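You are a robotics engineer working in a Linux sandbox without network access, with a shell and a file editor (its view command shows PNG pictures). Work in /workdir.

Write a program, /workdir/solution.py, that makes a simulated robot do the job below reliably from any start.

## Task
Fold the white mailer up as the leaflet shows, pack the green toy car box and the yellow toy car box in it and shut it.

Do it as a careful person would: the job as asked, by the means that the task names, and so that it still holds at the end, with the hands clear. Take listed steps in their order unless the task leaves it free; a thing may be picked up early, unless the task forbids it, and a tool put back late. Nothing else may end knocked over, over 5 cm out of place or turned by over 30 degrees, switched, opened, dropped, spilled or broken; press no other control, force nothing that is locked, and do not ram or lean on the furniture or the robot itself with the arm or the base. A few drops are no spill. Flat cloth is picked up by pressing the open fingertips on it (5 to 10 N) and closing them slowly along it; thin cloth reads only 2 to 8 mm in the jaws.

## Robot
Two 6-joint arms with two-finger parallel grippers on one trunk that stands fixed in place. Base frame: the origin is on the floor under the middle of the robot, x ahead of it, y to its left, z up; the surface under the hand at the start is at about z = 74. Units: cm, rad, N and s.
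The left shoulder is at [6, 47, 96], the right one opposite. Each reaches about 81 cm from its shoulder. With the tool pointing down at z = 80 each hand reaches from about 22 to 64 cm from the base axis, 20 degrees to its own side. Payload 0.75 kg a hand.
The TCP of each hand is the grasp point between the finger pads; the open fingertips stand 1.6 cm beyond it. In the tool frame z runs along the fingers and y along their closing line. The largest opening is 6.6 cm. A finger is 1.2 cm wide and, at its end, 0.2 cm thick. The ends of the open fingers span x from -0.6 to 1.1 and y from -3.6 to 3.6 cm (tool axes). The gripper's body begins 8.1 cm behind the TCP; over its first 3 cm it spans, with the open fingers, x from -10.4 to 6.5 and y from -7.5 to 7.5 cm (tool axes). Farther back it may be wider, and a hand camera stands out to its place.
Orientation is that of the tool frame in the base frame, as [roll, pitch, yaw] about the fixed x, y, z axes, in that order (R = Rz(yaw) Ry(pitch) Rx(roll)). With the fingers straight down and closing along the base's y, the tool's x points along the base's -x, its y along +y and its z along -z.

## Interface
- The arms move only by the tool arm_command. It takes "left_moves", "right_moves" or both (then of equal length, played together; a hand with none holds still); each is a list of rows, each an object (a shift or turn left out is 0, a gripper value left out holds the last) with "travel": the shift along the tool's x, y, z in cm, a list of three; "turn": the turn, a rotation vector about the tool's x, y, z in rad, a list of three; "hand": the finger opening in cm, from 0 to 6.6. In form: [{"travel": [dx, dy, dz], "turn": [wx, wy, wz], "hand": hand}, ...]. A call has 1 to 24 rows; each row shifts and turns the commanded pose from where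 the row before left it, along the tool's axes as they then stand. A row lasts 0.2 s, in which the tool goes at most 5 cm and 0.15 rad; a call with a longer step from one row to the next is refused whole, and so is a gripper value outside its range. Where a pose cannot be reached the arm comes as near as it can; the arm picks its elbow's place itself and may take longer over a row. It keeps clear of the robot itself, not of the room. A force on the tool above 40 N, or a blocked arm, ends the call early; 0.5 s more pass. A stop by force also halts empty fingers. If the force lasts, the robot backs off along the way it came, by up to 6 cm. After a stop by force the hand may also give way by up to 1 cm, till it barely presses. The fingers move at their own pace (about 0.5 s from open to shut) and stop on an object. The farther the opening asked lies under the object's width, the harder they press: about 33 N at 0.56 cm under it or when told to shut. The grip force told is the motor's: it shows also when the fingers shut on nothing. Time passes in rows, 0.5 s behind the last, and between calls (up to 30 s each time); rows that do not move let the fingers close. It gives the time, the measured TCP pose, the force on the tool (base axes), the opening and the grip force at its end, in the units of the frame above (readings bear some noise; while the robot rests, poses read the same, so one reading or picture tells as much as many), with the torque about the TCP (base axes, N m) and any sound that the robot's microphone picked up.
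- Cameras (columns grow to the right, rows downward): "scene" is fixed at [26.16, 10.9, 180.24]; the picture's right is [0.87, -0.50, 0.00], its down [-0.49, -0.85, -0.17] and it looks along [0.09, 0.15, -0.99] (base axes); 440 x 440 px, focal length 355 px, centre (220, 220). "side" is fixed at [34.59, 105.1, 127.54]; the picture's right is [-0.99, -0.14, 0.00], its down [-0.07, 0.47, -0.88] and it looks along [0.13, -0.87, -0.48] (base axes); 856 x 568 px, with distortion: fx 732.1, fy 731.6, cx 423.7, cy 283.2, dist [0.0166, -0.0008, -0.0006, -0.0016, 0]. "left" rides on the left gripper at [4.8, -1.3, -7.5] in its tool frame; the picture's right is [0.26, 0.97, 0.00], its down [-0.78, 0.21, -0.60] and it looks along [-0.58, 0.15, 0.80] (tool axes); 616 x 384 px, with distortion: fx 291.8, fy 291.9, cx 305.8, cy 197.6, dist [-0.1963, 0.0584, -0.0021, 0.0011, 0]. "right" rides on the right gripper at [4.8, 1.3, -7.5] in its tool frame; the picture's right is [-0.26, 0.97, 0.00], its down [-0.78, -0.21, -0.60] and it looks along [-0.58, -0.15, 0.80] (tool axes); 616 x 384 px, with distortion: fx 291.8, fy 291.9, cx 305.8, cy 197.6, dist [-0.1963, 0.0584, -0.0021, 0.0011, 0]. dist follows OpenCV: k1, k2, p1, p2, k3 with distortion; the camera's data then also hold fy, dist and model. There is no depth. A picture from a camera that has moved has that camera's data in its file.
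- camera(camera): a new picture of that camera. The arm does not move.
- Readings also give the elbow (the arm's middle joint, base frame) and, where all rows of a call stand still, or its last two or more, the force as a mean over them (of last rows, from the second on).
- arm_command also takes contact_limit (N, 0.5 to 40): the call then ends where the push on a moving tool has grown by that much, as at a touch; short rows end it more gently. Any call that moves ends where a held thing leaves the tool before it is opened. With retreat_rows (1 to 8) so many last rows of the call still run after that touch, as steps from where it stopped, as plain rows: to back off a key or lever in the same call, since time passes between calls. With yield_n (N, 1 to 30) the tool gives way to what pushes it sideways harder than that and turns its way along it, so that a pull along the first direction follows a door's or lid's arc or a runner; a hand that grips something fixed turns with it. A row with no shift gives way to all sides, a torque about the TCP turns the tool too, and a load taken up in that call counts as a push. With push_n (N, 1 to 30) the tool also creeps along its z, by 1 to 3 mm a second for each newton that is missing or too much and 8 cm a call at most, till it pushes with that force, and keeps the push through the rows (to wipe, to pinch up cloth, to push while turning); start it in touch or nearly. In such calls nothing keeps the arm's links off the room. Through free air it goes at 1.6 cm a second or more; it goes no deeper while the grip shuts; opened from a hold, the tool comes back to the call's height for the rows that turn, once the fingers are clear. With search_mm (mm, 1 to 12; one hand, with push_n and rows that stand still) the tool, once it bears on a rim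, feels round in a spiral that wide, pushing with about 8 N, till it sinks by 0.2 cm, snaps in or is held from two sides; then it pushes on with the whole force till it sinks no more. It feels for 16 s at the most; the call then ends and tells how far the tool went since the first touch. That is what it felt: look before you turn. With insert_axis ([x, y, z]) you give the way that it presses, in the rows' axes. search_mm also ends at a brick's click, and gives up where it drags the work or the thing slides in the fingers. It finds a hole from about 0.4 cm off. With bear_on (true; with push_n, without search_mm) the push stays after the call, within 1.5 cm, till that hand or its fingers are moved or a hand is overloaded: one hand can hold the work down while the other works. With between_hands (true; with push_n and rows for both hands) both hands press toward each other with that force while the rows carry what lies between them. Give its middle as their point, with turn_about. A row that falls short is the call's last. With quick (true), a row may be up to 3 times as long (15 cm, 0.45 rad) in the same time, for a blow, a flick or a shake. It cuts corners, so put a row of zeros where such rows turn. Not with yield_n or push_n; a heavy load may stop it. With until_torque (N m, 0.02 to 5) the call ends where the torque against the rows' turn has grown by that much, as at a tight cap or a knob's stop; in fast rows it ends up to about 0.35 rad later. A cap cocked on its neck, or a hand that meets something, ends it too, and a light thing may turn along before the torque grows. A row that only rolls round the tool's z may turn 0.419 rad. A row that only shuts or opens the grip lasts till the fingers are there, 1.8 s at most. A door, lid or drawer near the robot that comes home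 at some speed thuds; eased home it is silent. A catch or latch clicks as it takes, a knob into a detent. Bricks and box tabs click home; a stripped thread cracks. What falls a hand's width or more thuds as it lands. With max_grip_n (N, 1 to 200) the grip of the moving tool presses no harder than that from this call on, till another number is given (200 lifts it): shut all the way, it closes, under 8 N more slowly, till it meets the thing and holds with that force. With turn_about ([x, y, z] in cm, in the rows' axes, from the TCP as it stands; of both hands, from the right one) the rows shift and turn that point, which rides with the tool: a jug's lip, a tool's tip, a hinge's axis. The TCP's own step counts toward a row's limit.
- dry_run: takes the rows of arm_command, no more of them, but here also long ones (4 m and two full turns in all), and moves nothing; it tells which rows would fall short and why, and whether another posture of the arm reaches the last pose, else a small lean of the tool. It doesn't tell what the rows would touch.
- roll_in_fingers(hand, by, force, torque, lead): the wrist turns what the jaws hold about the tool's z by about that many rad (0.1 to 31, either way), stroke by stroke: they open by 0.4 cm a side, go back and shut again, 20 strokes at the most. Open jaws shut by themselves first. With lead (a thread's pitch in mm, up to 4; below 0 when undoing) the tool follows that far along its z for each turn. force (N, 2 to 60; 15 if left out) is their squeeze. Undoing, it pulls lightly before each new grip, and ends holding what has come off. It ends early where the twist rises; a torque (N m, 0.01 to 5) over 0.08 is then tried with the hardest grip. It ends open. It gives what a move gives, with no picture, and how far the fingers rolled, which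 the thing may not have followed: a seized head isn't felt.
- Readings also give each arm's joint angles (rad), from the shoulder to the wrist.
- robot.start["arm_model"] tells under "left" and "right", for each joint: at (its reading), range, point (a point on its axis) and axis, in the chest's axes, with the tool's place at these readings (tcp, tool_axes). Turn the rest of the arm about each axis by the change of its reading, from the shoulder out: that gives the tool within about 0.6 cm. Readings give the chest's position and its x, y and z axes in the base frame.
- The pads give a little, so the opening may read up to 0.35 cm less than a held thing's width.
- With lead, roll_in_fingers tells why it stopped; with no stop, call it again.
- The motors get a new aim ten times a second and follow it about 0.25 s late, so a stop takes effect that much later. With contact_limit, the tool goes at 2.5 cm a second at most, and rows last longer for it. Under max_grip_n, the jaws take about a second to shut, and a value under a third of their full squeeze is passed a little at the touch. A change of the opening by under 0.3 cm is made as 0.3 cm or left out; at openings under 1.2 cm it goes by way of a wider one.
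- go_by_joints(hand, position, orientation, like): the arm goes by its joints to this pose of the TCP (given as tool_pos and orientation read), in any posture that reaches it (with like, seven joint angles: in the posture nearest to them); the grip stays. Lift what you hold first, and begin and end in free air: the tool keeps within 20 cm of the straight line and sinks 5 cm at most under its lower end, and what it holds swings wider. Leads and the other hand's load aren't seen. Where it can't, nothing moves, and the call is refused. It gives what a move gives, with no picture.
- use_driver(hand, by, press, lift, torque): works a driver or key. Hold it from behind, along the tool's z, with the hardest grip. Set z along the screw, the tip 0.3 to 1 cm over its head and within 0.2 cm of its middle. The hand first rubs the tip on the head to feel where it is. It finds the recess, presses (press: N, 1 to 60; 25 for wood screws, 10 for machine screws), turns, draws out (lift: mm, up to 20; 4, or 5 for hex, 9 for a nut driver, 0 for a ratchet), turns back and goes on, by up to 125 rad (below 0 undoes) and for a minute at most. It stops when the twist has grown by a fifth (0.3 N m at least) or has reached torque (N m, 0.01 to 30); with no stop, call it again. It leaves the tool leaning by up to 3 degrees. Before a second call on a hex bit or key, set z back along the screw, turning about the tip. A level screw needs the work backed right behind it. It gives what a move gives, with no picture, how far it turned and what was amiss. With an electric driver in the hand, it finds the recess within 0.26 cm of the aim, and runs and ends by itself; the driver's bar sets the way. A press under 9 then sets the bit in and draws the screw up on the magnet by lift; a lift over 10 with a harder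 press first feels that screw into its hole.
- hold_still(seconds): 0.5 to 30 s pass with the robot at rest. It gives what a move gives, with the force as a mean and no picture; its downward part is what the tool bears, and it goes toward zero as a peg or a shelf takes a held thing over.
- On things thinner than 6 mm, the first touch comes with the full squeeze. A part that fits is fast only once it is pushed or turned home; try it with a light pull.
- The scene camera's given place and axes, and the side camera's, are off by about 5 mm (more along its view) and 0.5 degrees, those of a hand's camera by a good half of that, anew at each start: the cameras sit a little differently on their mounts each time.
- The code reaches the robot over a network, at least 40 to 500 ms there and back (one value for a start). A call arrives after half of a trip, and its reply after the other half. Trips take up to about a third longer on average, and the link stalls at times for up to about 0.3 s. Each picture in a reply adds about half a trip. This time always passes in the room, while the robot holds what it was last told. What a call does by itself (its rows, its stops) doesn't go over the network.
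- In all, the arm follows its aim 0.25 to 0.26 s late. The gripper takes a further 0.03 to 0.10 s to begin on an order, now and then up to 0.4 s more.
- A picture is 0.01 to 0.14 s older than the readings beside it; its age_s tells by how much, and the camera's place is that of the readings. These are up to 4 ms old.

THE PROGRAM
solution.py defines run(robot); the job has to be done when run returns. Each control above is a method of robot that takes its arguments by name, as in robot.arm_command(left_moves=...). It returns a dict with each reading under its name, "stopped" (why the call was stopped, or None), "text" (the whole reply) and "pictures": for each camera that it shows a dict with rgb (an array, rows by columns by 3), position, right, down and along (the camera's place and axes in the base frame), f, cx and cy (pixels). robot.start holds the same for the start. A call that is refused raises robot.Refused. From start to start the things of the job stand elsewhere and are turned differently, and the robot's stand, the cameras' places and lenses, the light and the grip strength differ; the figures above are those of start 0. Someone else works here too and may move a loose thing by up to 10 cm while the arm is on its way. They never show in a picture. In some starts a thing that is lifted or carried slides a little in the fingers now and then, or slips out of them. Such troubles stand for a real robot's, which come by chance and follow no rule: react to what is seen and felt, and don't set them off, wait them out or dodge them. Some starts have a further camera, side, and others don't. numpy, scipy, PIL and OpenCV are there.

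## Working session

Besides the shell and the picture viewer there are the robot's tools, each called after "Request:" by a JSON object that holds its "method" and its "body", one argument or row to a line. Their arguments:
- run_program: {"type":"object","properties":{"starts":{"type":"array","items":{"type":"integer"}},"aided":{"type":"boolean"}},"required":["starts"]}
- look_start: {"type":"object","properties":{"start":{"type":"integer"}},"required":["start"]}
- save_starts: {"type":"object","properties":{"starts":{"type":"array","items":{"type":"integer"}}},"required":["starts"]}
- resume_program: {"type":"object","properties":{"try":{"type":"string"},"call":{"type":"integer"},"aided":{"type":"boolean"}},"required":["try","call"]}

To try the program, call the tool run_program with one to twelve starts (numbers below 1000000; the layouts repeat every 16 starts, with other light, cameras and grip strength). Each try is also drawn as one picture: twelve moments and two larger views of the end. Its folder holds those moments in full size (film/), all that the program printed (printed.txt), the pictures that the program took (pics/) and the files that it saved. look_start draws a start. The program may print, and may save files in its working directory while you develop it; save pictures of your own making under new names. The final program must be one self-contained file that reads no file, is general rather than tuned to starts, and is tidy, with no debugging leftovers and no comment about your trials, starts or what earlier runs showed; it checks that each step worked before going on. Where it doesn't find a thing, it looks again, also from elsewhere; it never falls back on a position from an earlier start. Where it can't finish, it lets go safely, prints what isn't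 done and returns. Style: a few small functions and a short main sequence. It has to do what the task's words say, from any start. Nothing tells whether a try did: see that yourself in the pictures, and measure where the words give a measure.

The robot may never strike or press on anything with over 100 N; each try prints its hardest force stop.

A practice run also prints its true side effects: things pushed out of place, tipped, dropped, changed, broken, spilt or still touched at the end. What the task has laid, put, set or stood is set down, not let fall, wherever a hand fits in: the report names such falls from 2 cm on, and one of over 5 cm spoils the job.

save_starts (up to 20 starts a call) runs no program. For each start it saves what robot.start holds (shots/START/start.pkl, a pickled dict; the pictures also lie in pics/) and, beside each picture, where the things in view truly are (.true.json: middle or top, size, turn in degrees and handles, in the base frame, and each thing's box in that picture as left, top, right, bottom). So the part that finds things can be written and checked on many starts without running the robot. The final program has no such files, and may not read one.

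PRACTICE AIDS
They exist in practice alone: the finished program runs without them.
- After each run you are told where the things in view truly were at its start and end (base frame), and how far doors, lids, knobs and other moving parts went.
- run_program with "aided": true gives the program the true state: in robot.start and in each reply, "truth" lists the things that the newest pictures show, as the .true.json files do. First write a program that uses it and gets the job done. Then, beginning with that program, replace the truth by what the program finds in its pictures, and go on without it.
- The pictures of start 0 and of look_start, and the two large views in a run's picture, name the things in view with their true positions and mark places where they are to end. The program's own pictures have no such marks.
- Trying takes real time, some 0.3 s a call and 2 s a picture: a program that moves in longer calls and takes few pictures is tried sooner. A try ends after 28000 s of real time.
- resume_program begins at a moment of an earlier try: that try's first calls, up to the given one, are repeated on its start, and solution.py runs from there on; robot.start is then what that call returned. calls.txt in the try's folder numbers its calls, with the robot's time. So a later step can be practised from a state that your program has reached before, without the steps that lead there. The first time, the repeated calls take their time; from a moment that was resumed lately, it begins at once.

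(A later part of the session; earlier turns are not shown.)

```bash
cd /workdir && cat src/b_model.py src/e_fold.py
```

```text
# ---------------------------------------------------------------- the mailer

CARD = 0.28
Panel = namedtuple("Panel", "parent hinge out outline")


def cut_pattern():
    """Each panel of the flat blank: what it hangs on, where, which way it lies, and its outline."""
    both = lambda half: half + [(-u, v) for u, v in half[::-1]]
    along = lambda half: half + [(u, -v) for u, v in half[::-1]]
    ear = [(8.49, 5.6), (12.92, 5.6), (13.4, 6.05), (13.4, 9.62), (10.9, 11.04), (8.49, 11.2)]
    wing = [(7.7, 11.7), (9.0, 11.95), (10.3, 12.8), (11.6, 14.2), (12.86, 16.15), (12.86, 19.42), (7.7, 21.22)]
    inner = along([(15.61, 5.06), (21.31, 4.78), (21.31, 3.7), (21.6, 3.6), (21.6, 1.9), (21.31, 1.8)])
    panels = {
        "base": Panel(None, 0, X, both([(8.83, -5.4), (8.83, 5.4)])),
        "front wall": Panel("base", 5.4, -Y, both([(0.55, -10.5), (1.08, -11.41), (8.49, -11.41), (8.49, -5.4)])),
        "back wall": Panel("base", 5.4, Y, both([(8.49, 5.4), (8.49, 11.5)])),
        "lid": Panel("back wall", 11.5, Y, both([(7.7, 11.5), (7.7, 21.9)])),
        "tuck": Panel("lid", 21.9, Y, both([(7.24, 21.9), (7.24, 25.4), (6.94, 26.32), (6.24, 27.09), (5.25, 27.43)])),
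    }
    for hand, side in (("right", 1), ("left", -1)):
        for name, parent, hinge, outline in [
            ("front ear", "front wall", 8.49, [(u, -v) for u, v in ear]),
            ("back ear", "back wall", 8.49, ear),
            ("wing", "lid", 7.7, wing),
            ("outer wall", "base", 8.83, along([(8.83, 5.49), (14.95, 5.49)])),
            ("wall top", f"{hand} outer wall", 14.95, along([(14.95, 5.09), (15.61, 5.06)])),
            ("inner wall", f"{hand} wall top", 15.61, inner),
        ]:
            panels[f"{hand} {name}"] = Panel(parent, hinge, side * X, [(side * u, v) for u, v in outline])
    return panels


PANELS = cut_pattern()


def place_panels(folds):
    """Rotation and shift of each panel in the mailer's axes, for fold angles in degrees."""
    placed = {"base": (np.eye(3), np.zeros(3))}
    for name, panel in list(PANELS.items())[1:]:
        R, shift = placed[panel.parent]
        pivot, fold = panel.hinge * panel.out + CARD / 2 * Z, turn(np.cross(panel.out, Z), folds.get(name, 0.0))
        placed[name] = R @ fold, shift + R @ (pivot - fold @ pivot)
    return placed


# ---------------------------------------------------------------- folding

class Crease(namedtuple("Crease", "at out up length")):
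    """A fold line through `at`; its flap lies along `out` and folds toward `up`."""

    def along(self, angle):
        return np.cos(np.radians(angle)) * self.out + np.sin(np.radians(angle)) * self.up

    def point(self, angle, radius, behind=0.0):
        return self.at + radius * self.along(angle) - behind * self.along(angle + 90)

    def resistance(self, angle, radius):
        """The push that holds the flap at an angle."""
        bend = np.radians(min(angle, 17 + (angle - 17) / 3))
        return 1.5 * self.length * bend / radius * self.along(angle + 90)


def steps(start, end, step=10):
    return np.linspace(start, end, int(np.ceil(abs(end - start) / step)) + 1)[1:]


def ramp(x, xs, ys):
    return float(np.interp(x, xs, ys))


class Holder:
    """Shut fingers that pin the card to the table and push back against the other hand."""

    def __init__(self, mailer, arm, u, v, lean, push=22.0, camera=-Y, clear=5, rise=2.0, look=True):
        self.rig, self.frame, self.arm, self.rise = mailer.rig, mailer.frame, arm, rise
        at = lambda w, force=None: self.frame.seen_by(arm).pose([u, v, w], down(lean), camera, force=force)
        self.pose = at(CARD + 0.05, -push * Z)
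        self.rig.travel({arm: at(1.2)}, clear, before_descent=mailer.confirm if look else None)
        self.rig.move({arm: self.pose}, speed=2)

    def against(self, arm, path, speed):
        back = lambda pose: self.pose.force - (0 if pose.force is None else 0.7 * pose.force * [1, 1, 0])
        self.rig.move({arm: path, self.arm: [self.pose._replace(force=back(pose)) for pose in path]}, speed=speed)

    def leave(self):
        self.rig.move({self.arm: self.pose._replace(force=-3 * Z)})
        tip, R = self.arm.now[:2]
        away = tip + self.rise * Z - 12 * unit(R[:, 2] * [1, 1, 0])
        self.rig.move({self.arm: [Pose(tip + 0.3 * Z - (self.rise - 2) * R[:, 2], R), Pose(away, R)]})


def hold_inside(mailer, arm):
    camera = Y + 0.5 * X
    mailer.rig.travel({arm: mailer.frame.seen_by(arm).pose([9, -3, 9], down(20), camera)}, clear=9, exact=False)
    return Holder(mailer, arm, 1.5, -1.3, 20, camera=camera, clear=9, rise=9.5)


def flick(rig, arm, holder, at, crease, width, preload, lift=60):
    """Raise a flap that lies flat; gives its crease as felt, and whether the edge slipped off the finger.

    One open finger is set on the table and drawn against the flap's free edge, carries the edge up
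    by friction and lets it go, so that the flap stands off the table.
    """
    foot, out = crease.at * [1, 1, 0] + width * crease.out, crease.out
    felt = lambda: (arm.now.tip - at(foot).tip) @ holder.frame.seen_by(arm).axes
    rig.travel({arm: at(foot + 0.9 * out + 3 * Z)}, clear=8)
    rig.move({arm: at(foot + 0.9 * out + 0.8 * Z)}, speed=5)
    rig.move({arm: at(foot + 0.9 * out, -4 * Z)}, speed=2)
    floor = np.clip(felt()[2], -0.4, 0.4) * Z
    holder.against(arm, [at(foot + floor, -4 * out - 6 * Z), at(foot + floor, -preload * out - 5 * Z)], speed=2)
    arc = crease._replace(at=crease.at + floor + np.clip(felt() @ out, -0.5, 0.5) * out)
    rise = [at(arc.point(a, width - 0.1, 0.1), -preload * arc.along(a)) for a in (0.47 * lift, lift)]
    holder.against(arm, rise, speed=20)
    slipped = felt() @ out < -0.62 * width
    holder.against(arm, [at(arc.point(lift, width + 0.8)), at(arc.point(0.6 * lift, width + 1.8))], speed=8)
    return arc, slipped


def push_path(at, crease, width, start, end, reach=1.5):
    """The finger gets in behind a flap that stands off the table and pushes it on."""
    path = []
    for angle in steps(start, end):
        radius = width - ramp(angle, [0, 50], [0.1, reach])
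        force = crease.resistance(angle, radius) - ramp(angle, [10, 50], [4, 0]) * crease.along(angle)
        path.append(at(crease.point(angle, radius, 0.14), force, angle))
    return path


def fold_front_wall(mailer):
    """Card springs back, so this wall, like each flap, is folded far past upright."""
    rig, arm, width = mailer.rig, mailer.rig.right, 6.01
    side = mailer.frame.seen_by(arm)
    holder = Holder(mailer, rig.left, -0.5, 4, 42)
    at = lambda point, force=None, a=0: side.pose(point, down(ramp(a, [30, 120], [9, 24]), -90), X, OPEN, -Y, force)
    wall = Crease(np.array([4, -5.4, 0.14]), -Y, Z, 17)
    if mailer.angle("front wall") < 20:
        (wall, slipped), angle = flick(rig, arm, holder, at, wall, width, 14), 163
        if slipped:
            raise Failure("the wall's edge slipped off the finger")
    else:
        angle = 167
        rig.travel({arm: at(wall.point(36, width + 1.8))}, clear=8)
    rig.move({arm: [at(wall.point(15, width + 1.2)), at(wall.point(3, width + 0.9))]}, speed=6)
    path = push_path(at, wall, width, 0, angle)
    holder.against(arm, [at(wall.point(3, width), 3 * Y)] + path, speed=6)
    rig.insist(arm, path[-1])
    away = [at(wall.point(80, radius), a=100) for radius in (4.5, 9)]
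    holder.against(arm, push_path(at, wall, width, angle, 110) + away, speed=8)
    holder.leave()


def on_ear(side, wall, angle, grip=0.0, shift=0 * X, force=None):
    """Jaws on the back wall's ear, with the wall at an angle."""
    bend, slant = (ramp(angle, [0, 45, 90, 120, 150], ys) for ys in ([50, 36, 4, -27, -49], [0, 22, 33, 21, -3]))
    ear, held = (Crease(wall.point(a, 4.2), X, wall.along(a + 90), 5.6) for a in (angle, min(angle, 150)))
    upright = wall.along(min(angle, 150))
    fingers = -np.cos(np.radians(slant)) * held.along(bend) - np.sin(np.radians(slant)) * upright
    return side.pose(ear.point(bend, 1.7, 0.14) + shift, fingers, -upright, grip, held.along(bend - 90), force)


def take_ear(mailer, start):
    """Take the back wall's right ear between the jaws; gives the wall's crease as felt."""
    rig, arm = mailer.rig, mailer.rig.right
    side, wall = mailer.frame.seen_by(arm), Crease(np.array([8.49, 5.4, 0.14]), Y, Z, 17)
    if start > 0:
        rig.travel({arm: on_ear(side, wall, start, 5, 6 * X + Z)}, clear=9, before_descent=mailer.confirm)
        rig.move({arm: [on_ear(side, wall, start, grip) for grip in (5, 1.3)]}, speed=4)
        rig.grip(arm, 0, 25)
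    else:
        holder = Holder(mailer, rig.left, 1, 8.4, 40)
        at = lambda point, force=None: side.pose(point, down(15), -Y, OPEN, X, force)
        ear, _ = flick(rig, arm, holder, at, Crease(np.array([8.49, 8.4, 0.14]), X, Z, 5.6), 4.91, 11)
        wall = wall._replace(at=ear.at - 3 * Y)
        jaws = lambda grip, *shift: on_ear(side, wall, 0, grip, np.array(shift))
        rig.move({arm: [jaws(4, 4.6, -0.8, 1), jaws(4, 4.4, -0.8, -1.1)]}, speed=8)
        holder.against(arm, [jaws(4, 1.8, -0.6, -1.1), jaws(4, 0, 0, 0), jaws(1.3, 0, 0, 0)], speed=4)
        rig.grip(arm, 0, 25)
        holder.leave()
    if not 0.08 < arm.width < 0.6:
        raise Failure("the ear is not between the jaws")
    return wall


def fold_back_wall(mailer, angle=158):
    """Turn the back wall by its ear; the holding hand changes its place before the lid comes over."""
    rig, arm = mailer.rig, mailer.rig.right
    start = mailer.angle("back wall") * (mailer.angle("back wall") > 12)
    side, wall = mailer.frame.seen_by(arm), take_ear(mailer, start)
    eased = lambda a, b: [on_ear(side, wall, a) for a in steps(a, b)]

    def turned(a, b, press):
        force = lambda a: wall.resistance(a, 4.2) - ramp(a, [50, 90, 120, 153], press) * wall.along(a)
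        return [on_ear(side, wall, a, force=force(a)) for a in steps(a, b)]

    if start < 45:
        holder = Holder(mailer, rig.left, 2, -2.3, 42, push=25, camera=Y, look=False)
        holder.against(arm, turned(start, 85, [2, 2, 2, 2]) + eased(85, 45), speed=6)
        holder.leave()
    holder = Holder(mailer, rig.left, 14.2, -1, 42, look=False)
    path = turned(max(start, 45), angle, [3, 12, 9, 2])
    holder.against(arm, path, speed=6)
    rig.insist(arm, path[-1])
    holder.against(arm, eased(angle, 88), speed=6)
    rig.grip(arm, 2.5)
    rig.move({arm: on_ear(side, wall, 88, 2.5, 6 * X + 2 * Z)})
    holder.leave()


def fold_ear(rig, arm, holder, end, angle=163):
    """Sweep the front (end = -1) or back (1) ear in with shut fingers.

    They pass low under the lid's wing at the back, and start close to the wall at the front, where the ear is bent out.
    """
    side = holder.frame.seen_by(arm)
    ear = Crease(np.array([8.49, 5.6 * end, 1.3]), X, -end * Y, 5.6)

    def at(point, a=0, force=None):
        fingers = down(ramp(a, [-100, -15], [27, 50]), ramp(a, [60, 140], [0, -12 * end]))
        return side.pose(point, fingers, Y if end > 0 else 0.5 * Z - Y, force=force)

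    def swept(a):
        point = ear.point(a, ramp(a, [-100, -15], [4, 3.3]), 0.27 + 0.5 * abs(np.cos(np.radians(a))))
        return at(point + ramp(a, [-100, -15], [1.3, 0]) * Z, a, ear.resistance(max(a, 0), 3.3))

    entry = [at([16.5, 12.5, 4.3]), at([11, 12.5, 1.3])] if end > 0 else [at([5.8, -10, w], -110) for w in (8, 2.6)]
    path = [swept(a) for a in steps(-15 if end > 0 else -105, angle, 15)]
    rig.travel({arm: entry[0]}, clear=8)
    holder.against(arm, entry[1:] + path, speed=8)
    rig.insist(arm, path[-1])
    holder.against(arm, path[-2:-7:-1] + [at([18, 2 * end, 4])], speed=8)


class WallHolder(Holder):
    """Jaws that hold the front wall upright, so that its ear stops the side wall."""

    def __init__(self, mailer, arm):
        self.rig, self.frame, self.arm = mailer.rig, mailer.frame, arm
        self.pose = self.at(1, -5.3, 3)._replace(force=-10 * Z)
        self.rig.travel({arm: self.at(4, -6.4, 9, OPEN)}, clear=9, before_descent=mailer.confirm)
        self.rig.move({arm: [self.at(1, -6.4, 3), self.at(1, -5.6, 3, 1.5)]}, speed=6)
        self.rig.grip(arm, 0)
        if not 0.08 < arm.width < 0.8:
            raise Failure("the front wall is not between the jaws")
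        self.rig.move({arm: self.pose}, speed=3)

    def at(self, u, v, w, grip=None):
        return self.frame.seen_by(self.arm).pose([u, v, w], turn(X, -2) @ down(28), -X, grip)

    def leave(self):
        self.rig.move({self.arm: self.at(1, -5.4, 3)})
        self.rig.grip(self.arm, 3.5)
        self.rig.move({self.arm: [self.at(4, -5.8, 9), self.at(13, -5, 15)]})


def on_lid(mailer, arm, u=1.5, height=15.2, grip=None, force=None):
    """Jaws across the open lid and its tuck flap, from above."""
    tilt = mailer.angle("back wall") + 0.6 * mailer.angle("lid") - 90
    point = np.array([u, 5.4, 0]) + height * turn(X, tilt) @ Z
    return mailer.frame.seen_by(arm).pose(point, turn(X, 0.4 * tilt) @ down(42), -X, grip, None, force)


def take_lid(mailer, arm, look=True):
    """Take the open lid and hold it upright, which also holds the mailer in its place."""
    rig, at = mailer.rig, partial(on_lid, mailer, arm)
    rig.travel({arm: at(13, 19, OPEN)}, clear=16, before_descent=mailer.confirm if look else None)
    rig.move({arm: [at(6, 18), at(grip=5), at(grip=1.5)]}, speed=6)
    rig.grip(arm, 0)
    if not 0.08 < arm.width < 1.0:
        raise Failure("the lid is not between the jaws")
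    mailer.folds.update({"back wall": 87.0, "lid": 0.0})
    rig.move({arm: at(force=-6 * Z)}, speed=3)


def leave_lid(mailer, arm, place):
    """Slide the mailer to a place by its lid and let go."""
    at, mailer.place = partial(on_lid, mailer, arm), place
    mailer.rig.move({arm: at()}, speed=4)
    mailer.rig.grip(arm, 4.5)
    mailer.rig.move({arm: [at(6, 18), at(16, 19)]})


OUTER_WALL = Crease(np.array([8.83, 0, 0.14]), X, Z, 11)


def raise_side(rig, arm, holder, effort):
    """Lift a side's whole flap, so that its three creases all begin to give."""
    side = holder.frame.seen_by(arm)
    at = lambda point, force=None, a=0: side.pose(point, down(ramp(a, [30, 120], [12, 24])), -Y, OPEN, X, force)
    arc, _ = flick(rig, arm, holder, at, OUTER_WALL._replace(at=np.array([12.5, -0.5, 0.14])), 8.81, 9 + effort, 40)
    flap = arc._replace(at=arc.at - 3.67 * X)
    rig.move({arm: [at(flap.point(8, 14)), at(flap.point(1.5, 13.4))]}, speed=6)
    path = push_path(at, flap, 12.48, 0, 80)
    holder.against(arm, [at(flap.point(1.5, 12.48), -2 * X)] + path, speed=8)
    holder.against(arm, path[-2:-5:-1] + [at(flap.point(40, 15), a=80)], speed=10)


def on_side(side, point, lean, grip, force=None, finger=-X):
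    """Jaws across a side wall, with the inner finger (or another) at a point."""
    v, forward = ramp(lean, [5, 16], [-0.75, -2.4]), ramp(lean, [5, 16, 30], [17, 13, 10])
    pose = side.pose(np.array(point) + v * Y, turn(Y, lean) @ turn(X, forward) @ -Z, -Y, grip or 0, finger, force)
    return pose._replace(grip=grip)


def on_inner_wall(outer, roll, reach):
    """A point `reach` from the inner wall's hinge, with the outer wall and the roll over it at these angles."""
    hinge = OUTER_WALL.point(outer, 6.12) + 0.66 * OUTER_WALL.along(outer + roll / 2)
    return OUTER_WALL._replace(at=hinge).point(outer + roll, reach, 0.14)


def astride_side(side, roll, reach, height):
    """One fingertip on the inner wall, the other backing the upright outer wall."""
    a, b = on_inner_wall(88.5, roll, reach), OUTER_WALL.point(88.5, height, 0.14)
    return on_side(side, a, np.degrees(np.arctan2(a[2] - b[2], b[0] - a[0])), np.linalg.norm(a - b), -Z)


ROLL = [  # outer wall, roll and reach on the inner wall; the hand's lean and opening
    (20, 20, 4.3, 40, 0), (30, 30, 3.9, 40, 0), (45, 32, 3.6, 43, 3),
    (62, 34, 3.3, 45, 4.4), (78, 42, 3.0, 45, 4.6), (86, 58, 2.3, 47, 4.4),
]


def roll_side(rig, arm, holder, rolled):
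    """Stand the outer wall against the ears and roll the inner wall over them, unless it is rolled already."""
    side = holder.frame.seen_by(arm)
    rig.travel({arm: on_side(side, [24, 0, 11], 30, 0)}, clear=11)
    if rolled:
        path = [on_side(side, [u, 0, 4], 48, OPEN, finger=X) for u in (19, 9.4)]
    else:
        rig.move({arm: on_side(side, [23, 0, 2], 40, 0)})
        path = [on_side(side, [20, 0, 3.5], 40, 0)]
        path += [on_side(side, on_inner_wall(*row[:3]), *row[3:], force=-X) for row in ROLL]
    holder.against(arm, path, speed=6)
    holder.against(arm, [astride_side(side, 76, 1.4, 5), astride_side(side, 90, 1.6, 4.9)], speed=3)


def close_side(rig, arm, side):
    """Pinch the inner wall against the outer one and slide down on them, which leads the tabs into their slots."""
    jaws, clicks = partial(on_side, side, finger=X), rig.clicks
    path = [astride_side(side, *row) for row in ((102, 2.2, 4.4), (114, 3, 3.6), (126, 3.7, 2.7), (138, 4.2, 2))]
    rig.move({arm: path + [jaws([9, 0, 1.9], 12, 4, -2 * Z), jaws([9, 0, 1.6], 2, 4, -2 * Z)]}, speed=3)
    for lean, grip in ((-1, 3.4), (-3, 2.8), (-2, 2.2), (0, 1.7)):
        rig.move({arm: jaws([9, 0, 1.6], lean, grip)}, speed=2)
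    for squeeze in (11, 13, 16):
        rig.move({arm: jaws([9, 0, 1.7], 3, 1.3)}, speed=2)
        rig.grip(arm, 0, squeeze)
        if arm.width > 1.5:
            continue
        wall = side.local(arm.now.tip)[0] + arm.width / 2
        for w, lean, push in ((1.4, 3, 15), (1.1, 0, 21), (0.8, -3, 23), (1.2, 0, 2)):
            if rig.clicks < clicks + 2 or push == 2:
                rig.move({arm: jaws([wall - 0.45, 0, w], lean, None, -push * Z)}, speed=1)
        if rig.clicks > clicks:
            break
    if not 0.6 < arm.width < 1.1:
        raise Failure("the inner wall did not come against the outer wall")
    return rig.clicks - clicks


def press_side(rig, arm, side, clicks):
    """Press a side wall's top level, and on until both of its tabs have clicked home."""
    wall, wanted = side.local(arm.now.tip)[0], rig.clicks + 2 - clicks
    over = lambda inward, w, grip=0.35, force=None: on_side(side, [wall - inward, -0.9, w], 0, grip, force, 0 * X)
    rig.grip(arm, 2.8)
    rig.move({arm: [over(0.1, 3.5, 2.8), over(0.1, 7.8, 2.8)]}, speed=8)
    rig.move({arm: over(0.1, 7.3)}, speed=2)
    if arm.width > 0.6:
        raise Failure("the side wall does not stay down")
    for count, (inward, push) in enumerate(((0.1, 20), (0.35, 20), (0.2, 24))):
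        if count < 2 or rig.clicks < wanted:
            rig.move({arm: [over(inward, 7), over(inward, 6.5), over(inward, 6.4, force=-push * Z)]}, speed=2)
            rig.move({arm: [over(inward, 6.4, force=-2 * Z), over(inward, 7.3)]}, speed=2)
    rig.move({arm: [over(0, 8.5), over(-9, 10, 0)]}, speed=8)
```

```bash
cd /workdir && cat dev/dv.py dev/devsol.py dev/bench.py dev/vw.py dev/summ.py; ls runs | tail -30
```

```text
"""dev helpers on top of src/*.py"""
import sys,os,re,pickle,glob,json,traceback,builtins
for _f in sorted(glob.glob('/workdir/src/[a-y]_*.py')): exec(compile(open(_f).read(),_f,'exec'))
QUIET=[0]; MOCK=[0]; SIDE_PARTS="outer wall", "wall top", "inner wall"
def print(*a,**k):
    if MOCK[0]: return
    if QUIET[0]:
        with open('dev.txt','a') as o: builtins.print(*a,**k,file=o)
    else: builtins.print(*a,**k)
np.set_printoptions(precision=2,suppress=True,linewidth=200)
def site(frames=None): return '>'.join(f'{f.name}:{f.lineno}' for f in frames or traceback.extract_stack() if re.search(r'src/[d-g]_',f.filename))
def tfolds(T):
    if isinstance(T,list): T={t['name'].replace('white mailer ',''):t for t in T}
    K={k.replace('lid wing','wing').replace('tuck flap','tuck'):t['now'] for k,t in T.items() if 'now' in t}
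    if 'white mailer' in T and 'yaw' in T['white mailer']:
        v=turn(Z,T['white mailer']['yaw'])[:,1]
        def ang(k,out):
            a=np.array(T[k]['axis']); a=a*(1 if abs(a[2])>.3 and a[2]>0 or abs(a[2])<=.3 and a@v*out*(1 if T[k]['pivot'][2]<76 and (np.array(T[k]['pivot'])-T['white mailer']['centre'])@v*out>5.4 else -1)>0 else -1)
            return float(np.degrees(np.arctan2(a[2],a@v*out)))
        for h in('left','right'):
            for e,out in(('front',-1),('back',1)):
                if f'{h} {e} ear' in T and f'{e} wall' not in K: K[f'{e} wall']=ang(f'{h} {e} ear',out)
        for h in('left','right'):
            if f'{h} lid wing' in T and 'lid' not in K and 'back wall' in K: K['lid']=(ang(f'{h} lid wing',1)-K['back wall']+90)%360-90
    return K
class Counter:
    def __init__(s,robot): s.r=robot; s.n=0; s.K={}; s.T={}; s.start=robot.start; s.Refused=robot.Refused; s.m=None
    def __getattr__(s,k):
        f=getattr(s.r,k)
        def g(**kw):
            r=f(**kw); s.n+=1
            if MOCK[0]: return r
            if 'truth' in r and r.get('pictures'):
                s.truth=r['truth']; s.K.update(tfolds(s.truth)); s.T.update({t['name'].replace('white mailer ',''):t for t in s.truth})
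            with open('log.pkl','ab') as o: pickle.dump(dict(n=s.n,kind=k,kw=kw,r={a:b for a,b in r.items() if a!='pictures'},site=site(),place=s.m.place,K=dict(s.K),arms={a.name:(a.offset,a.aimed,a.push) for a in s.m.rig.arms}),o)
            extra=[l[:150] for l in r.get('text','').split('\n') if l and not re.match(r'(t:|left_|right_|chest|stops so|left joints|right joints)',l)] if k!='camera' else []
            if extra: print(s.n,'>>',site(),extra)
            return r
        return g
def readlog(run):
    L=[]
    with open(sorted(glob.glob(f'/workdir/runs/{run}*'))[0]+'/log.pkl','rb') as f:
        while True:
            try: L.append(pickle.load(f))
            except EOFError: return L
AB={n:''.join(w[0] for w in n.split())+('g' if 'wing' in n else '') for n in PANELS}
_measure=Mailer.measure
def measure(s,views,expected,scans):
    before=s.place.copy(),dict(s.folds); _measure(s,views,expected,scans); c=s.rig.robot
    if MOCK[0]: return
    tp=np.array([*c.T['white mailer']['centre'][:2],c.T['white mailer']['yaw']]) if c.T else s.place
    with open('views.pkl','ab') as o: pickle.dump((c.n,[(v.raw,v.R,v.eye,v.hidden) for v in views],expected,scans,before,tp,dict(c.K)),o)
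    K=c.K or s.folds; told=s.__dict__.setdefault('told',{}); err=lambda k:s.angle(k)-K[k]; e=(s.place-tp+[0,0,180])%[999,999,360]; e=np.r_[(s.place-tp)[:2],e[2]-180]
    print(c.n,'SEEN',tp.round(1),e.round(1) if np.abs(e/[.5,.5,1.5]).max()>1 else '',' '.join(f"{AB[k]}{a:.0f}"+(f"{err(k):+.0f}" if abs(err(k))>4.5 else '') for k,a in K.items() if abs(a-told.get(k,0))>3 or (any(k in x[0] for x in scans) and abs(err(k))>4.5)))
    told.update(K)
Mailer.measure=measure
_view=View.__init__
def view(s,picture,*a): _view(s,picture,*a); s.raw=picture
View.__init__=view
_flick=flick
def flick(rig,arm,holder,at,crease,width,*a):
    r=_flick(rig,arm,holder,at,crease,width,*a); c=rig.robot
    if c.T:
        c.camera(camera=arm.name); k={6.01:'front wall',4.91:'right back ear',8.81:arm.name+' inner wall'}[width]
        print(c.n,'FLICK',AB[k],round(c.K.get(k,-99)),round(c.K.get(arm.name+' wall top',0)),(r[0].at-crease.at).round(2),r[1])
    return r
_back=back_off
def back_off(rig):
    print(rig.robot.n,'BACKOFF',site(traceback.extract_tb(sys.exc_info()[2]))); _back(rig)
SHORT='survey1 parkg parky fetch survey2 front back rears lears rraise rside lraise lside green yellow lwing rwing shut'.split()
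def setup(robot,resume=None):
    c=Counter(robot); QUIET[0]=1; st=None
    if resume:
        st=pickle.load(open(glob.glob(f'/workdir/runs/{resume[0]}*')[0]+f'/state/{resume[1]}.pkl','rb'))
        c.n=st['n']; c.start=st['start']; c.K=st.get('K',{})
    b=Rig(c); m=c.m=Mailer(b); robot.rig=b; robot.m=m
    if st:
        for a in b.arms: a.__dict__.update(st[a.name])
        m.place,m.folds,b.scene_pose,m.contents=st['mailer']
    return b,m
def mark(b,m,name):
    if MOCK[0]: return
    r=b.robot.hold_still(seconds=0.5); [a.read(r) for a in b.arms]; os.makedirs('state',exist_ok=True)
    pickle.dump(dict(n=b.robot.n,start=dict(b.robot.start),K=b.robot.K,mailer=(m.place,m.folds,b.scene_pose,m.contents),left=b.left.__dict__,right=b.right.__dict__),open(f'state/{name}.pkl','wb'))
    print('MARK',name,b.robot.n)
def drive(robot,resume=None,until=None):
    go_on(*setup(robot,resume),resume and resume[1],until)
def go_on(b,m,after,until=None):
    S=dict(zip(SHORT,plan_job(m)))
    for k in SHORT[SHORT.index(after)+1 if after else 0:]:
        try: carry_out(b,S[k])
        except Failure as e:
            print('FAILED',k,e); builtins.print('FAILED',k,e); back_off(b); return
        mark(b,m,k)
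        if k==until: break
def rejoin(robot,resume):
    """state from a mark, arms as they are now"""
    b,m=setup(robot,resume)
    for a in b.arms: a.read(robot.start); a.resync()
    return b,m
def show(b,m,arm,tag,*names):
    c=b.robot; c.camera(camera=arm.name); F=m.frame.seen_by(arm); R=F.axes.T@arm.now.R[:,2]
    print(c.n,tag,F.local(arm.now.tip),f'lean {np.degrees(np.arctan2(-R[0],-R[2])):.0f} w{arm.width:.2f} g{arm.squeeze:.0f} F',(arm.force@F.axes).round(),[round(c.K.get(k,-99),1) for k in names or [f'{arm.name} {p}' for p in SIDE_PARTS]],'clicks',b.clicks)

def _spy(name):
    f=globals()[name]
    def g(rig,arm,*a):
        r=f(rig,arm,*a); c=rig.robot
        if c.T and not MOCK[0]: show(rig,c.m,arm,name,*[f'{arm.name} {p}' for p in SIDE_PARTS],'front wall','back wall')
        return r
    globals()[name]=g
for _n in('raise_side','roll_side','close_side','press_side'): _spy(_n)
import sys; sys.path.insert(0,'/workdir/dev')
from dv import *
def run(robot): drive(robot)
"""offline benchmark of Mailer.measure: bench.py runs-glob [filter on expected keys]"""
import sys,os; os.environ['OMP_NUM_THREADS']='1'; os.environ['OPENBLAS_NUM_THREADS']='1'; sys.path.insert(0,'/workdir/dev')
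from vw import *
import dv,multiprocessing,time
def one(run):
    out=[]
    for n,V,exp,scans,(pl,fo),tp,K in views(run):
        kind=AB[next(iter(exp))] if exp else '-'
        if len(sys.argv)>2 and not re.fullmatch(sys.argv[2],kind): continue
        if os.environ.get('SCANS'): exp,scans=eval(open(os.environ['SCANS']).read())(kind,exp,scans)
        m=Mailer(None); m.place,m.folds=pl,dict(fo); t=time.time(); dv._measure(m,V,exp,scans)
        keys={k for s in scans for k in s[0]}
        out.append((run,n,kind,m.place-tp,{k:(K[k],m.angle(k)) for k in keys if k in K and not(k=='tuck' and K['lid']>80)},time.time()-t))
    return out
if __name__=='__main__':
    runs=[d.split('/')[-1] for g in sys.argv[1].split(',') for d in sorted(glob.glob(f'/workdir/runs/{g}*')) if os.path.exists(d+'/views.pkl')]
    with multiprocessing.Pool(2) as p: R=p.map(one,runs,1)
    E={}; P=[]
    for rows in R:
        if not rows: continue
        med=np.median([r[3] for r in rows],0); P+=[r[3]-med for r in rows]
        for run,n,kind,e,A,t in rows:
            bad=' '.join(f'{AB[k]}{a:.0f}>{b:.0f}' for k,(a,b) in A.items() if abs(a-b)>(8 if 'wall' in k and k[0] in 'fb' or k=='lid' else 14 if 'wing' in k or a>60 and 'ear' in k else 30) and not('ear' in k and a<0 and b<20))
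            if bad or (np.abs(e-med)>[.4,.4,1.5]).any(): print(run[:3]+run[9:].rjust(3),n,kind,(e-med).round(1),bad)
            for k,(a,b) in A.items(): E.setdefault(AB[k].lstrip('lr') or 'l',[]).append(abs(a-b))
    print(len(P),'rms',np.sqrt(np.mean(np.square(P),0)),{k:round(float(np.mean(v)),1) for k,v in E.items()},'t',round(np.mean([r[5] for rows in R for r in rows]),1))
"""load saved inspections: views(run) -> list of (n,[View],expected,scans,before,trueplace,K)"""
import sys; sys.path.insert(0,'/workdir/dev')
from dv import *
from builtins import print
def views(run,want=lambda n:True):
    out=[]
    with open(f'/workdir/runs/{run}/views.pkl','rb') as f:
        while True:
            try: n,V,*rest=pickle.load(f)
            except EOFError: return out
            if not want(n): continue
            W=[]
            for raw,R,eye,hid in V: v=View(raw,R,eye); v.hidden=hid; W.append(v)
            out.append((n,W,*rest))
def overlay(V,place,folds,crop=True):
    ims=[]
    for v in V:
        im=cv2.resize(np.array(v.raw['rgb'])[...,::-1].copy(),None,fx=2,fy=2,interpolation=cv2.INTER_CUBIC); sh=Shape(Frame(*place),folds)
        px=v.edges(sh)[2]; sc=v.score(sh)[0]
        for p,s in zip(px,sc): cv2.circle(im,tuple((p*2+.5).astype(int)),1,(0,200,0) if s>0 else (0,0,255),-1)
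        c=(v.project(Frame(*place)([0,0,6])[None])[0]*2).astype(int); r=90 if v is V[0] else 220
        im=cv2.getRectSubPix(im,(2*r,2*r),tuple(map(float,c))); im=cv2.resize(im,(400,400))
        ims.append(im if v is V[0] else im[::-1,::-1])
    return np.hstack(ims)
"""compact summary of runs: summ.py NNN[_startK] [from-mark]"""
import sys,glob,re
for d in sorted(glob.glob(f'/workdir/runs/{sys.argv[1]}'+('' if '_' in sys.argv[1] else '*'))):
    o=[]; on=len(sys.argv)<3
    for l in open(d+'/dev.txt'):
        l=l.strip()
        if l.startswith('MARK') and not on: on=l.split()[1]==sys.argv[2]
        if not on: continue
        if l.startswith('MARK'): o.append('<%s %s>'%tuple(l.split()[1:]))
        elif 'FLICK' in l: o.append('flick %s%s/%s'%tuple(l.split()[2:5]))
        elif 'SEEN' in l:
            t=re.sub(r'\s+',' ',l.split('SEEN')[1]).strip().replace('[ ','[').replace('. ',' ').replace(' ]',']')
            o.append(re.sub(r' [lr](be|fe)(89|90)\S*| [lr]ow90\S*','',t))
        elif re.match(r'\d+ \w+_side ',l): o.append(l.split()[1][:-5]+str([round(x) for x in eval(re.findall(r'\[[^\]]*\]',l)[-1])]).replace(' ',''))
        elif 'left the tool' in l: o.append('s')
        elif '>>' in l:
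            n,_,s,t=l.split(' ',3); t=t.replace('the force on the tool passed its limit at','force').replace('out of reach, approached as far as the arm can','OOR')
            o.append('k%d'%t.count('click') if t.startswith("['heard: click") else f"\n  !{n} {s.split('>')[-2 if 'against' in s else -1]} {t[2:52]}\n ")
        elif 'BACKOFF' in l: o.append('B'+l.split()[0]+' '+l.split('>')[-1].split()[-1]+'\n ')
        else: o.append('\n  '+l.split(': ')[-1][:90])
    print(d.split('/')[-1],re.sub(r'\n +\n','\n',' '.join(o)))
064_start13
064_start18
064_start20
064_start22
064_start3
064_start31
064_start5
065_start32
065_start33
065_start34
065_start35
065_start36
065_start37
065_start38
065_start39
065_start45
065_start47
066_start32
066_start33
066_start47
067_start40
067_start41
067_start42
067_start43
067_start44
067_start46
067_start48
067_start49
067_start55
067_start61
```

```bash
cd /workdir && python dev/summ.py 067_start41 && nproc && cat src/a_core.py
```

```text
067_start41 <survey1 21> <parkg 26> <parky 48> <fetch 83> <survey2 121> flick fw7/0 [37.6 3.9 -88] lfe-32 fw83 rfe-32 <front 155> flick rbe14/0 [38 3.5 -89] lbe-6+6 bw78 rbe-9+9 <back 214> [38.1 3.3 -89] bw66 fw79 rbe91 rfe94 <rears 248> [38.1 3.3 -89] lbe91 lfe94 fw66 <lears 286> flick riw6/6 raise[25,10,8,66,68] [38.2 3.1 -88] riw8 rwt10 row25 <rraise 315> roll[91,44,22,92,68] s s s k2 close[90,80,100,87,86] press[90,91,88,88,88] [37.8 4.6 -90] bw88 fw88 riw88 rwt91 <rside 377> flick liw5/7 raise[0,9,7,88,88] [37.8 4.7 -90] low26 lwt9 liw7+6 <lraise 408> roll[90,58,18,91,88] s s k2 close[90,81,100,91,89] press[90,93,86,91,90] [38.4 4.4 -91] [-0.8 0.5 0.9] lwt93 liw86 bw90-10 fw91+12 <lside 465> [38.3 4.5 -91] [-1.1 0.4 1.1] <green 512> [38.2 4.5 -91] [-1.2 0.5 1] <yellow 556> [37.8 4.2 -90] lwg83+5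 <lwing 587> [37.6 1.9 -90] [-1.3 0.4 0.4] l-1+16 rwg88 <rwing 617> [29.9 1.2 -92] [2.1 0.3 0.2] l-1+27 t74-20 [31.4 -0.8 -72] [1.9 0.8 0.6] l-2+59 t63+42 [33.7 -2.1 -56] [1.2 1 0.9] l-2+25 t66-10 [36.6 -3.7 -34] [0.4 0.5 0.7] 
  FAILED shut no success in 4 attempts B746 BACKOFF
 
2
"""Fold the white mailer, pack the two toy car boxes in it and shut it."""
import re
from collections import namedtuple
from contextlib import suppress
from functools import partial

import cv2
import numpy as np
from scipy.ndimage import gaussian_filter, map_coordinates
from scipy.optimize import least_squares
from scipy.spatial.distance import cdist
from scipy.spatial.transform import Rotation

TABLE = 74.0
X, Y, Z = np.eye(3)


class Failure(Exception):
    """A step that could not be done."""


# ---------------------------------------------------------------- geometry

def unit(v):
    return np.asarray(v, float) / np.linalg.norm(v)


def turn(axis, degrees):
    return cv2.Rodrigues(np.asarray(axis, float) * np.radians(degrees))[0]


def rotvec(R):
    return Rotation.from_matrix(R).as_rotvec()


def spin(vector):
    return cv2.Rodrigues(np.asarray(vector, float))[0]


def aim(fingers, camera):
    """Tool axes with the fingers along one direction and the hand's camera toward another."""
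    z = unit(fingers)
    y = unit(np.cross(z, camera))
    return np.column_stack([np.cross(y, z), y, z])


def camera_axes(picture):
    return Rotation.from_matrix(np.column_stack([picture[key] for key in ("right", "down", "along")])).as_matrix()


class Frame:
    """Axes on the table: u to the mailer's right, v to its back, w up; `side` -1 mirrors u."""

    def __init__(self, x, y, yaw, side=1):
        self.place, self.side = np.array([x, y, yaw], float), side
        self.origin = np.array([x, y, TABLE])
        self.axes = turn(Z, yaw) @ np.diag([side, 1.0, 1.0])

    def __call__(self, point):
        return self.origin + np.asarray(point, float) @ self.axes.T

    def local(self, point):
        return (point - self.origin) @ self.axes

    def seen_by(self, arm):
        """The same axes with u pointing to that arm's side."""
        return Frame(*self.place, arm.side)

    def pose(self, point, fingers, camera, grip=0.0, finger=None, force=None):
        """Fingertips at a point; with `finger`, the one that lies that way is put there."""
        R = aim(self.axes @ fingers, self.axes @ camera)
        tip = self(point)
        if finger is not None:
            tip = tip - R[:, 1] * np.sign(R[:, 1] @ self.axes @ finger) * grip / 2
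        return Pose(tip, R, grip, None if force is None else self.axes @ force)


def down(lean, toward=0.0):
    """Direction of fingers whose hand leans by `lean` degrees, to u (toward = 0) or to v (90)."""
    return -turn(Z, toward) @ turn(Y, lean) @ Z


# ---------------------------------------------------------------- arms

SHOULDER = np.array([6.0, -47.0, 96.0])
JOINT_AXES = [Z, Y, Y, Z, Y, Z]
LINKS = np.array([[0, 0, 0], [5.955, 0, 30], [0, 0, 30], [0, 0, 0], [0, 0, 0], [0, 0, 19.97]])
JOINT_LOW = np.array([-3.054, -1.815, 0.035, -3.054, -1.833, -3.054])
JOINT_HIGH = np.array([3.054, 1.222, 3.107, 3.054, 2.199, 3.054])
POSTURE = np.array([0.8, 0.5, 1.2, 0, 1.5, 0])          # the wrist's usual branch
STIFFNESS = np.array([85, 300, 250, 30, 66, 20.0])      # N m / rad
SAG = np.radians([0, 2.35, 1.4, 3, 5, 0])               # per unit of gravity load
FRICTION = np.radians([0.22, 0, 0.3, 0.13, 0.15, 0.25])
LOAD_FRICTION = np.radians([0, 1.3, 1.0, 0, 0, 0])
TIP = 1.6                                               # fingertips beyond the TCP
OPEN = 6.6
FINGER = np.array([[x * k, y, z] for k in (1, -1) for x, y, z in [   # corners, from the tip of its pad
    (0.6, 0, 0), (0.6, 0.25, 0), (2.9, 0.4, -6.3), (2.9, 2.7, -6.3), (2, 0.6, -9.3), (2, 2.7, -9.3)]])
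PALM = np.array([[x, y * k, z] for k in (1, -1) for x, y, z in [     # corners, from the fingertips
    (1.8, 7.5, -9.3), (-1.8, 7.5, -9.3), (1.8, 7.5, -12), (-1.8, 7.5, -12), (6.5, 2.5, -8.8), (6.5, 2.5, -11.2),
    (-10.4, 2.3, -11), (-10.4, 2.3, -15.5), (-6, 2.3, -11)]])
CUBE = np.array([[x, y, z] for x in (1, -1) for y in (1, -1) for z in (1, -1)])
PLATFORM = 16.9, 83.0                                   # face and top of the robot's own base

# Fingertips, tool axes, opening and the push wanted there; with a posture, the way there goes by the joints.
Pose = namedtuple("Pose", "tip R grip force posture", defaults=(None, None, None))


def chain(q):
    """TCP pose of the right arm, with the place and axis of each joint."""
    p, R, places, axes = SHOULDER, np.eye(3), [], []
    for angle, axis, link in zip(q, JOINT_AXES, LINKS):
        places.append(p)
        axes.append(R @ axis)
        R = R @ spin(axis * angle)
        p = p + R @ link
    return p, R, np.array(places), np.array(axes)


def solve_chain(p, R, near):
    """Joint angles of the right arm for a TCP pose, in the posture nearest to `near`."""
    wrist = p - R @ LINKS[5] - SHOULDER
    upper, fore, kink = np.linalg.norm(LINKS[1]), LINKS[2, 2], np.arctan2(LINKS[1, 0], LINKS[1, 2])
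    bend = np.arccos(np.clip((wrist @ wrist - upper ** 2 - fore ** 2) / (2 * upper * fore), -1, 1))
    waist = np.arctan2(wrist[1], wrist[0])
    lift = np.arctan2(np.hypot(*wrist[:2]), wrist[2]) - np.arctan2(fore * np.sin(bend), upper + fore * np.cos(bend))
    W = (spin(Z * waist) @ spin(Y * (lift + bend))).T @ R
    roll, pitch, twist = np.arctan2(W[1, 2], W[0, 2]), np.arccos(np.clip(W[2, 2], -1, 1)), np.arctan2(W[2, 1], -W[2, 0])
    options = [np.array([waist, lift - kink, bend + kink, roll + k * np.pi, pitch * (1 - 2 * k), twist + k * np.pi])
               for k in (0, 1)]
    options = [near + (q - near + np.pi) % (2 * np.pi) - np.pi for q in options]
    return min(options, key=lambda q: np.abs(q - near) @ [0, 0, 0, 1, 3, 0.3])


class Arm:
    """One arm: where its fingertips truly are, and what to command to bring them somewhere.

    The left arm is the mirror image of the right one. `offset` holds the errors of the joint
    readings; sag, friction and the wanted push are fed forward through the joints' stiffness.
    """

    def __init__(self, name, reply):
        self.name = name
        self.side = 1 if name == "right" else -1
        self.mirror = np.diag([1.0, self.side, 1.0])
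        self.home = np.array([36, 5 - 22 * self.side, TABLE + 14])
        self.offset = np.zeros(6)
        self.mount = np.zeros(6)
        self.bias = np.zeros(6)
        self.slip = np.zeros(6)
        self.push = np.zeros(3)
        self.read(reply)
        self.resync()
        (p, R), picture = self.read_pose, reply["pictures"][name]
        self.lens_axes, self.lens_place = R.T @ camera_axes(picture), R.T @ (picture["position"] - p)

    def forward(self, q):
        p, R = chain(q)[:2]
        return self.mirror @ p, self.mirror @ R @ self.mirror

    def inverse(self, p, R, near):
        return solve_chain(self.mirror @ p, self.mirror @ R @ self.mirror, near)

    def read(self, reply):
        get = lambda key: np.array(reply[f"{self.name}_{key}"], float)
        self.read_pose = get("tool_pos"), Rotation.from_euler("xyz", get("orientation")).as_matrix()
        self.q = np.delete(get("joint angles"), 2)
        exact = self.inverse(*self.read_pose, self.q)
        if np.abs(exact - self.q).max() < 0.01:
            self.q = exact
        self.force, self.moment = get("contact_force"), get("moment")
        self.width, self.squeeze = float(get("width")), float(get("gripper_force"))

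    def true_pose(self, q):
        p, R = self.forward(q + self.offset)
        return Pose(p + TIP * R[:, 2], R)

    @property
    def now(self):
        return self.true_pose(self.q)

    @property
    def goal(self):
        return self.true_pose(self.aimed)

    def lens(self, q):
        """Axes and place of the hand's camera."""
        p, R = self.forward(q + self.offset)
        return R @ spin(self.mount[:3]) @ self.lens_axes, p + R @ (self.lens_place + self.mount[3:])

    def hulls(self):
        """Corners of the arm's parts: both fingers, then the rest."""
        (tip, R), joints = self.now[:2], chain(self.q + self.offset)[2] @ self.mirror
        fingers = [tip + (FINGER + self.width / 2 * Y) * [1, k, 1] @ R.T for k in (1, -1)]
        line = [*joints[1:4], tip - 12 * R[:, 2]]
        return fingers + [tip + PALM @ R.T] + [np.r_[a + 3.3 * CUBE, b + 3.3 * CUBE] for a, b in zip(line, line[1:])]

    @property
    def posture(self):
        """The branch that the wrist is in now."""
        return self.aimed * [1, 1, 1, 0.9, 1, 0]

    def joints_for(self, pose, near):
        return self.inverse(pose.tip - TIP * pose.R[:, 2], pose.R, near + self.offset) - self.offset

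    def lead(self, q, slip, push):
        """How far the command has to run ahead of the joints."""
        p, R, places, axes = chain(q)
        lever = lambda point: np.cross(axes, point - places)
        joint = np.arange(6)
        load = -(0.5 * (joint < 2) * lever(places[2])[:, 2] + (joint < 3) * lever(places[3])[:, 2]
                 + np.cross(axes, R @ [-1, 0, 9])[:, 2]) / 100
        torque = lever(p + TIP * R[:, 2]) @ (self.mirror @ push) / 100
        return -SAG * load + slip * (FRICTION + LOAD_FRICTION * np.abs(load)) + torque / STIFFNESS

    def resync(self):
        """Estimate the commanded pose from the readings, as needed after a stopped call."""
        p, R, places, axes = chain(self.q)
        torque = np.cross(axes, p - places) @ (self.mirror @ self.force) / 100
        torque += axes @ (self.side * self.mirror @ self.moment)
        self.aimed, self.slip, self.bias, self.push = self.q, np.zeros(6), np.zeros(6), np.zeros(3)
        self.command = self.q + self.lead(self.q, self.slip, self.push) - torque / STIFFNESS

    def learn(self):
        """In free air, take up what is left between aim and reading."""
        rest = self.command - self.q - self.lead(self.q, self.slip, self.push)
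        if np.abs(rest).max() > 0.03:
            self.resync()
        else:
            self.bias, self.aimed = rest, self.q

    def rows_needed(self, last, goal, speed):
        (q, _, push), start = last, self.true_pose(last[0])
        rows = [np.linalg.norm(goal.tip - start.tip) / (0.2 * speed), np.linalg.norm(rotvec(start.R.T @ goal.R)) / 0.1,
                np.linalg.norm(push - (0 if goal.force is None else goal.force)) / max(5, speed - 10)]
        if goal.posture is not None:
            rows.append(np.abs(self.joints_for(goal, goal.posture) - q) @ [14, 14, 12, 7.5, 7.5, 7.5])
        return max(1, int(np.ceil(max(rows) - 1e-6)))

    def leg(self, last, goal, count):
        """Joint angles, opening and push for `count` rows from the last ones to a pose."""
        (q0, _, push0), start = last, self.true_pose(last[0])
        push1 = np.zeros(3) if goal.force is None else np.asarray(goal.force, float)
        q, swing, track = q0, rotvec(start.R.T @ goal.R), []
        for t in np.arange(1, count + 1) / count:
            if goal.posture is None:
                q = self.joints_for(Pose(start.tip + t * (goal.tip - start.tip), start.R @ spin(t * swing)), q)
            else:
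                q = q0 + t * (self.joints_for(goal, goal.posture) - q0)
            if 2.98 < abs(q[5]) < 3.2:
                q[5] = np.sign(q[5]) * 2.98
            if not within_reach(q):
                raise Failure(f"the {self.name} arm cannot reach {goal.tip.round()}")
            track.append((q, goal.grip, push0 + t * (push1 - push0)))
        return track

    def row(self, q, grip, push):
        """The next row of arm_command, which brings the joints to q."""
        self.slip = np.clip(self.slip + (q - self.aimed) / 0.0015, -1, 1)
        p0, R0 = self.forward(self.command)
        self.aimed, self.push = q, push
        p1, R1 = self.forward(q + self.bias + self.lead(q, self.slip, push))
        shift, swing = p1 - p0, rotvec(R0.T @ R1)
        share = 1 / max(1, np.linalg.norm(shift) / 4.9, np.linalg.norm(swing) / 0.147)
        self.command = self.inverse(p0 + share * shift, R0 @ spin(share * swing), q)
        row = {"travel": (share * R0.T @ shift).tolist(), "turn": (share * swing).tolist()}
        return row if grip is None else dict(row, hand=float(grip))


def within_reach(q, margin=0.05):
    return bool((q > JOINT_LOW + margin).all() and (q < JOINT_HIGH - margin).all() and q[2] > 0.4)


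def clear_of_platform(pose):
    corners = pose.tip + np.r_[PALM, FINGER + 3.3 * Y, -FINGER * [1, 1, -1] - 3.3 * Y] @ pose.R.T
    return bool(((corners[:, 0] > PLATFORM[0] + 2) | (corners[:, 2] > PLATFORM[1] + 3.5)).all())


class Rig:
    """Both arms of the robot, moved by way points of their true fingertips."""

    def __init__(self, robot):
        self.robot = robot
        self.left, self.right = Arm("left", robot.start), Arm("right", robot.start)
        self.arms = self.left, self.right
        scene = robot.start["pictures"]["scene"]
        self.scene_pose = camera_axes(scene), np.array(scene["position"], float)
        self.reply, self.clicks = robot.start, 0

    def move(self, ways, speed=15.0, go_on=lambda: True):
        """Move each arm of `ways` through its poses, the arms keeping step.

        Card that slides off a finger reads as a lost grip and stops the call, so a way is resumed a few times.
        """
        ways, patience = {arm: [way] if isinstance(way, Pose) else list(way) for arm, way in ways.items()}, 4
        while True:
            tracks, legs = self.plan(ways, speed)
            row = self.play(tracks)
            if row is None:
                return
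            short = "out of reach" in self.reply["text"]
            if short and all(np.linalg.norm(arm.now.tip - way[-1].tip) < 0.8 for arm, way in ways.items()):
                return
            patience -= 1 if "left the tool" in self.reply["text"] else 2
            if patience < 0 or not go_on():
                raise Failure(f"a move was cut short ({self.reply['stopped'] or 'out of reach'})")
            ways = {arm: way[min(legs[row] + short, len(way) - 1):] for arm, way in ways.items()}

    def plan(self, ways, speed):
        """Joint angles, opening and push of each arm for each row, and the way point that each row heads for."""
        tracks, legs = {arm: [(arm.aimed, None, arm.push)] for arm in ways}, []
        for k in range(max(map(len, ways.values()))):
            goals = {arm: way[min(k, len(way) - 1)] for arm, way in ways.items()}
            count = max(arm.rows_needed(tracks[arm][-1], goal, speed) for arm, goal in goals.items())
            legs += [k] * count
            for arm, goal in goals.items():
                tracks[arm] += arm.leg(tracks[arm][-1], goal, count)
        return {arm: track[1:] for arm, track in tracks.items()}, legs

    def play(self, tracks):
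        """Send the tracks; gives the row at which they were stopped, or None."""
        for start in range(0, len(next(iter(tracks.values()))), 24):
            moves = {f"{arm.name}_moves": [arm.row(*step) for step in track[start:start + 24]]
                     for arm, track in tracks.items()}
            if not self.send(tracks, **moves):
                row = re.search(r"in row (\d+)|: row (\d+)", self.reply["text"])
                return start + (max(int(row[1] or row[2]) - 1, 0) if row else 0)
        return None

    def send(self, arms, **arguments):
        """One call of arm_command; False if it ended early."""
        try:
            reply = self.robot.arm_command(**arguments)
        except self.robot.Refused as refusal:
            for arm in arms:
                arm.resync()
            raise Failure(f"a move was refused ({refusal})") from refusal
        for arm in self.arms:
            arm.read(reply)
        self.reply, self.clicks = reply, self.clicks + str(reply.get("heard")).count("click")
        whole = not reply["stopped"] and "out of reach" not in reply["text"]
        for arm in () if whole else self.arms:
            arm.resync()
        return whole

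    def swing(self, poses):
        """Go by the joints to poses in free air."""
        self.move({arm: pose._replace(posture=POSTURE) for arm, pose in poses.items()})

    def travel(self, poses, clear=12.0, exact=True, before_descent=None):
        """Rise to `clear` above the table, go over to the poses and come down; wide turns are made at the side."""
        high = lambda pose: Pose(np.r_[pose.tip[:2], max(pose.tip[2], TABLE + clear)], pose.R, pose.grip)
        low = {arm: high(arm.goal) for arm in poses if arm.goal.tip[2] < TABLE + clear - 0.3}
        if low:
            self.move(low)
        turning = [arm for arm, pose in poses.items() if np.abs(arm.joints_for(pose, POSTURE) - arm.aimed).max() > 0.8]
        if turning:
            self.move({arm: Pose(arm.home, arm.goal.R, posture=arm.posture) for arm in turning})
            self.swing({arm: Pose(arm.home, poses[arm].R, poses[arm].grip) for arm in turning})
        self.swing({arm: high(pose) for arm, pose in poses.items()})
        for arm in poses:
            arm.learn()
        if before_descent:
            before_descent()
        if exact:
            self.move(poses)
            self.settle(poses, 0.25)

    def settle(self, poses, tolerance=0.12):
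        """Move to poses in free air and correct until the fingertips are there."""
        for _ in range(3):
            poses = {arm: pose for arm, pose in poses.items() if np.linalg.norm(arm.now.tip - pose.tip) > tolerance}
            if not poses:
                break
            for arm in poses:
                arm.learn()
            self.move(poses)

    def insist(self, arm, pose):
        """Against a load, aim beyond a pose by what the fingertips fell short."""
        extra = np.zeros(3)
        for _ in range(2):
            extra = np.clip(extra + pose.tip - arm.now.tip, -1.5, 1.5)
            if self.play(self.plan({arm: [pose._replace(tip=pose.tip + extra)]}, 3)[0]) is not None:
                break

    def grip(self, arm, width, squeeze=200):
        self.send([arm], **{f"{arm.name}_moves": [{"hand": float(width)}]}, max_grip_n=squeeze)

    def look(self, arm=None):
        """A new view from a hand's camera, or from the scene camera."""
        name = arm.name if arm else "scene"
        picture = self.robot.camera(camera=name)["pictures"][name]
        hulls = [hull for other in self.arms for hull in other.hulls()[:2 if other is arm else None]]
        return View(picture, *(arm.lens(arm.q) if arm else self.scene_pose), hulls)
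```

```bash
cd /workdir && time python dev/bench.py 067,064
```

```text
067 41 464 low [-1.1  0.   0.1] fw91>102 bw90>80
067 41 511 - [-1.3  0.   0.4] 
067 41 555 - [-1.4  0.   0.3] 
067 41 616 rwg [-1.6  0.  -0.3] l-1>14
067 41 659 l [ 1.9 -0.1 -0.7] l-1>27
067 41 687 l [ 1.6  0.5 -0.3] l-2>39 t63>27
067 41 716 l [ 0.9  0.6 -0.1] l-2>13
064 13 608 lwg [-0.8 -0.1 -0.1] l-1>9
263 rms [0.25 0.09 0.34] {'fe': 3.5, 'fw': 0.4, 'bw': 0.8, 'be': 1.4, 'ow': 1.5, 'iw': 2.9, 'wt': 2.6, 'l': 4.4, 'wg': 3.0, 't': 8.8} t 2.5
real	5m37.663s
user	10m54.395s
sys	0m1.063s
```

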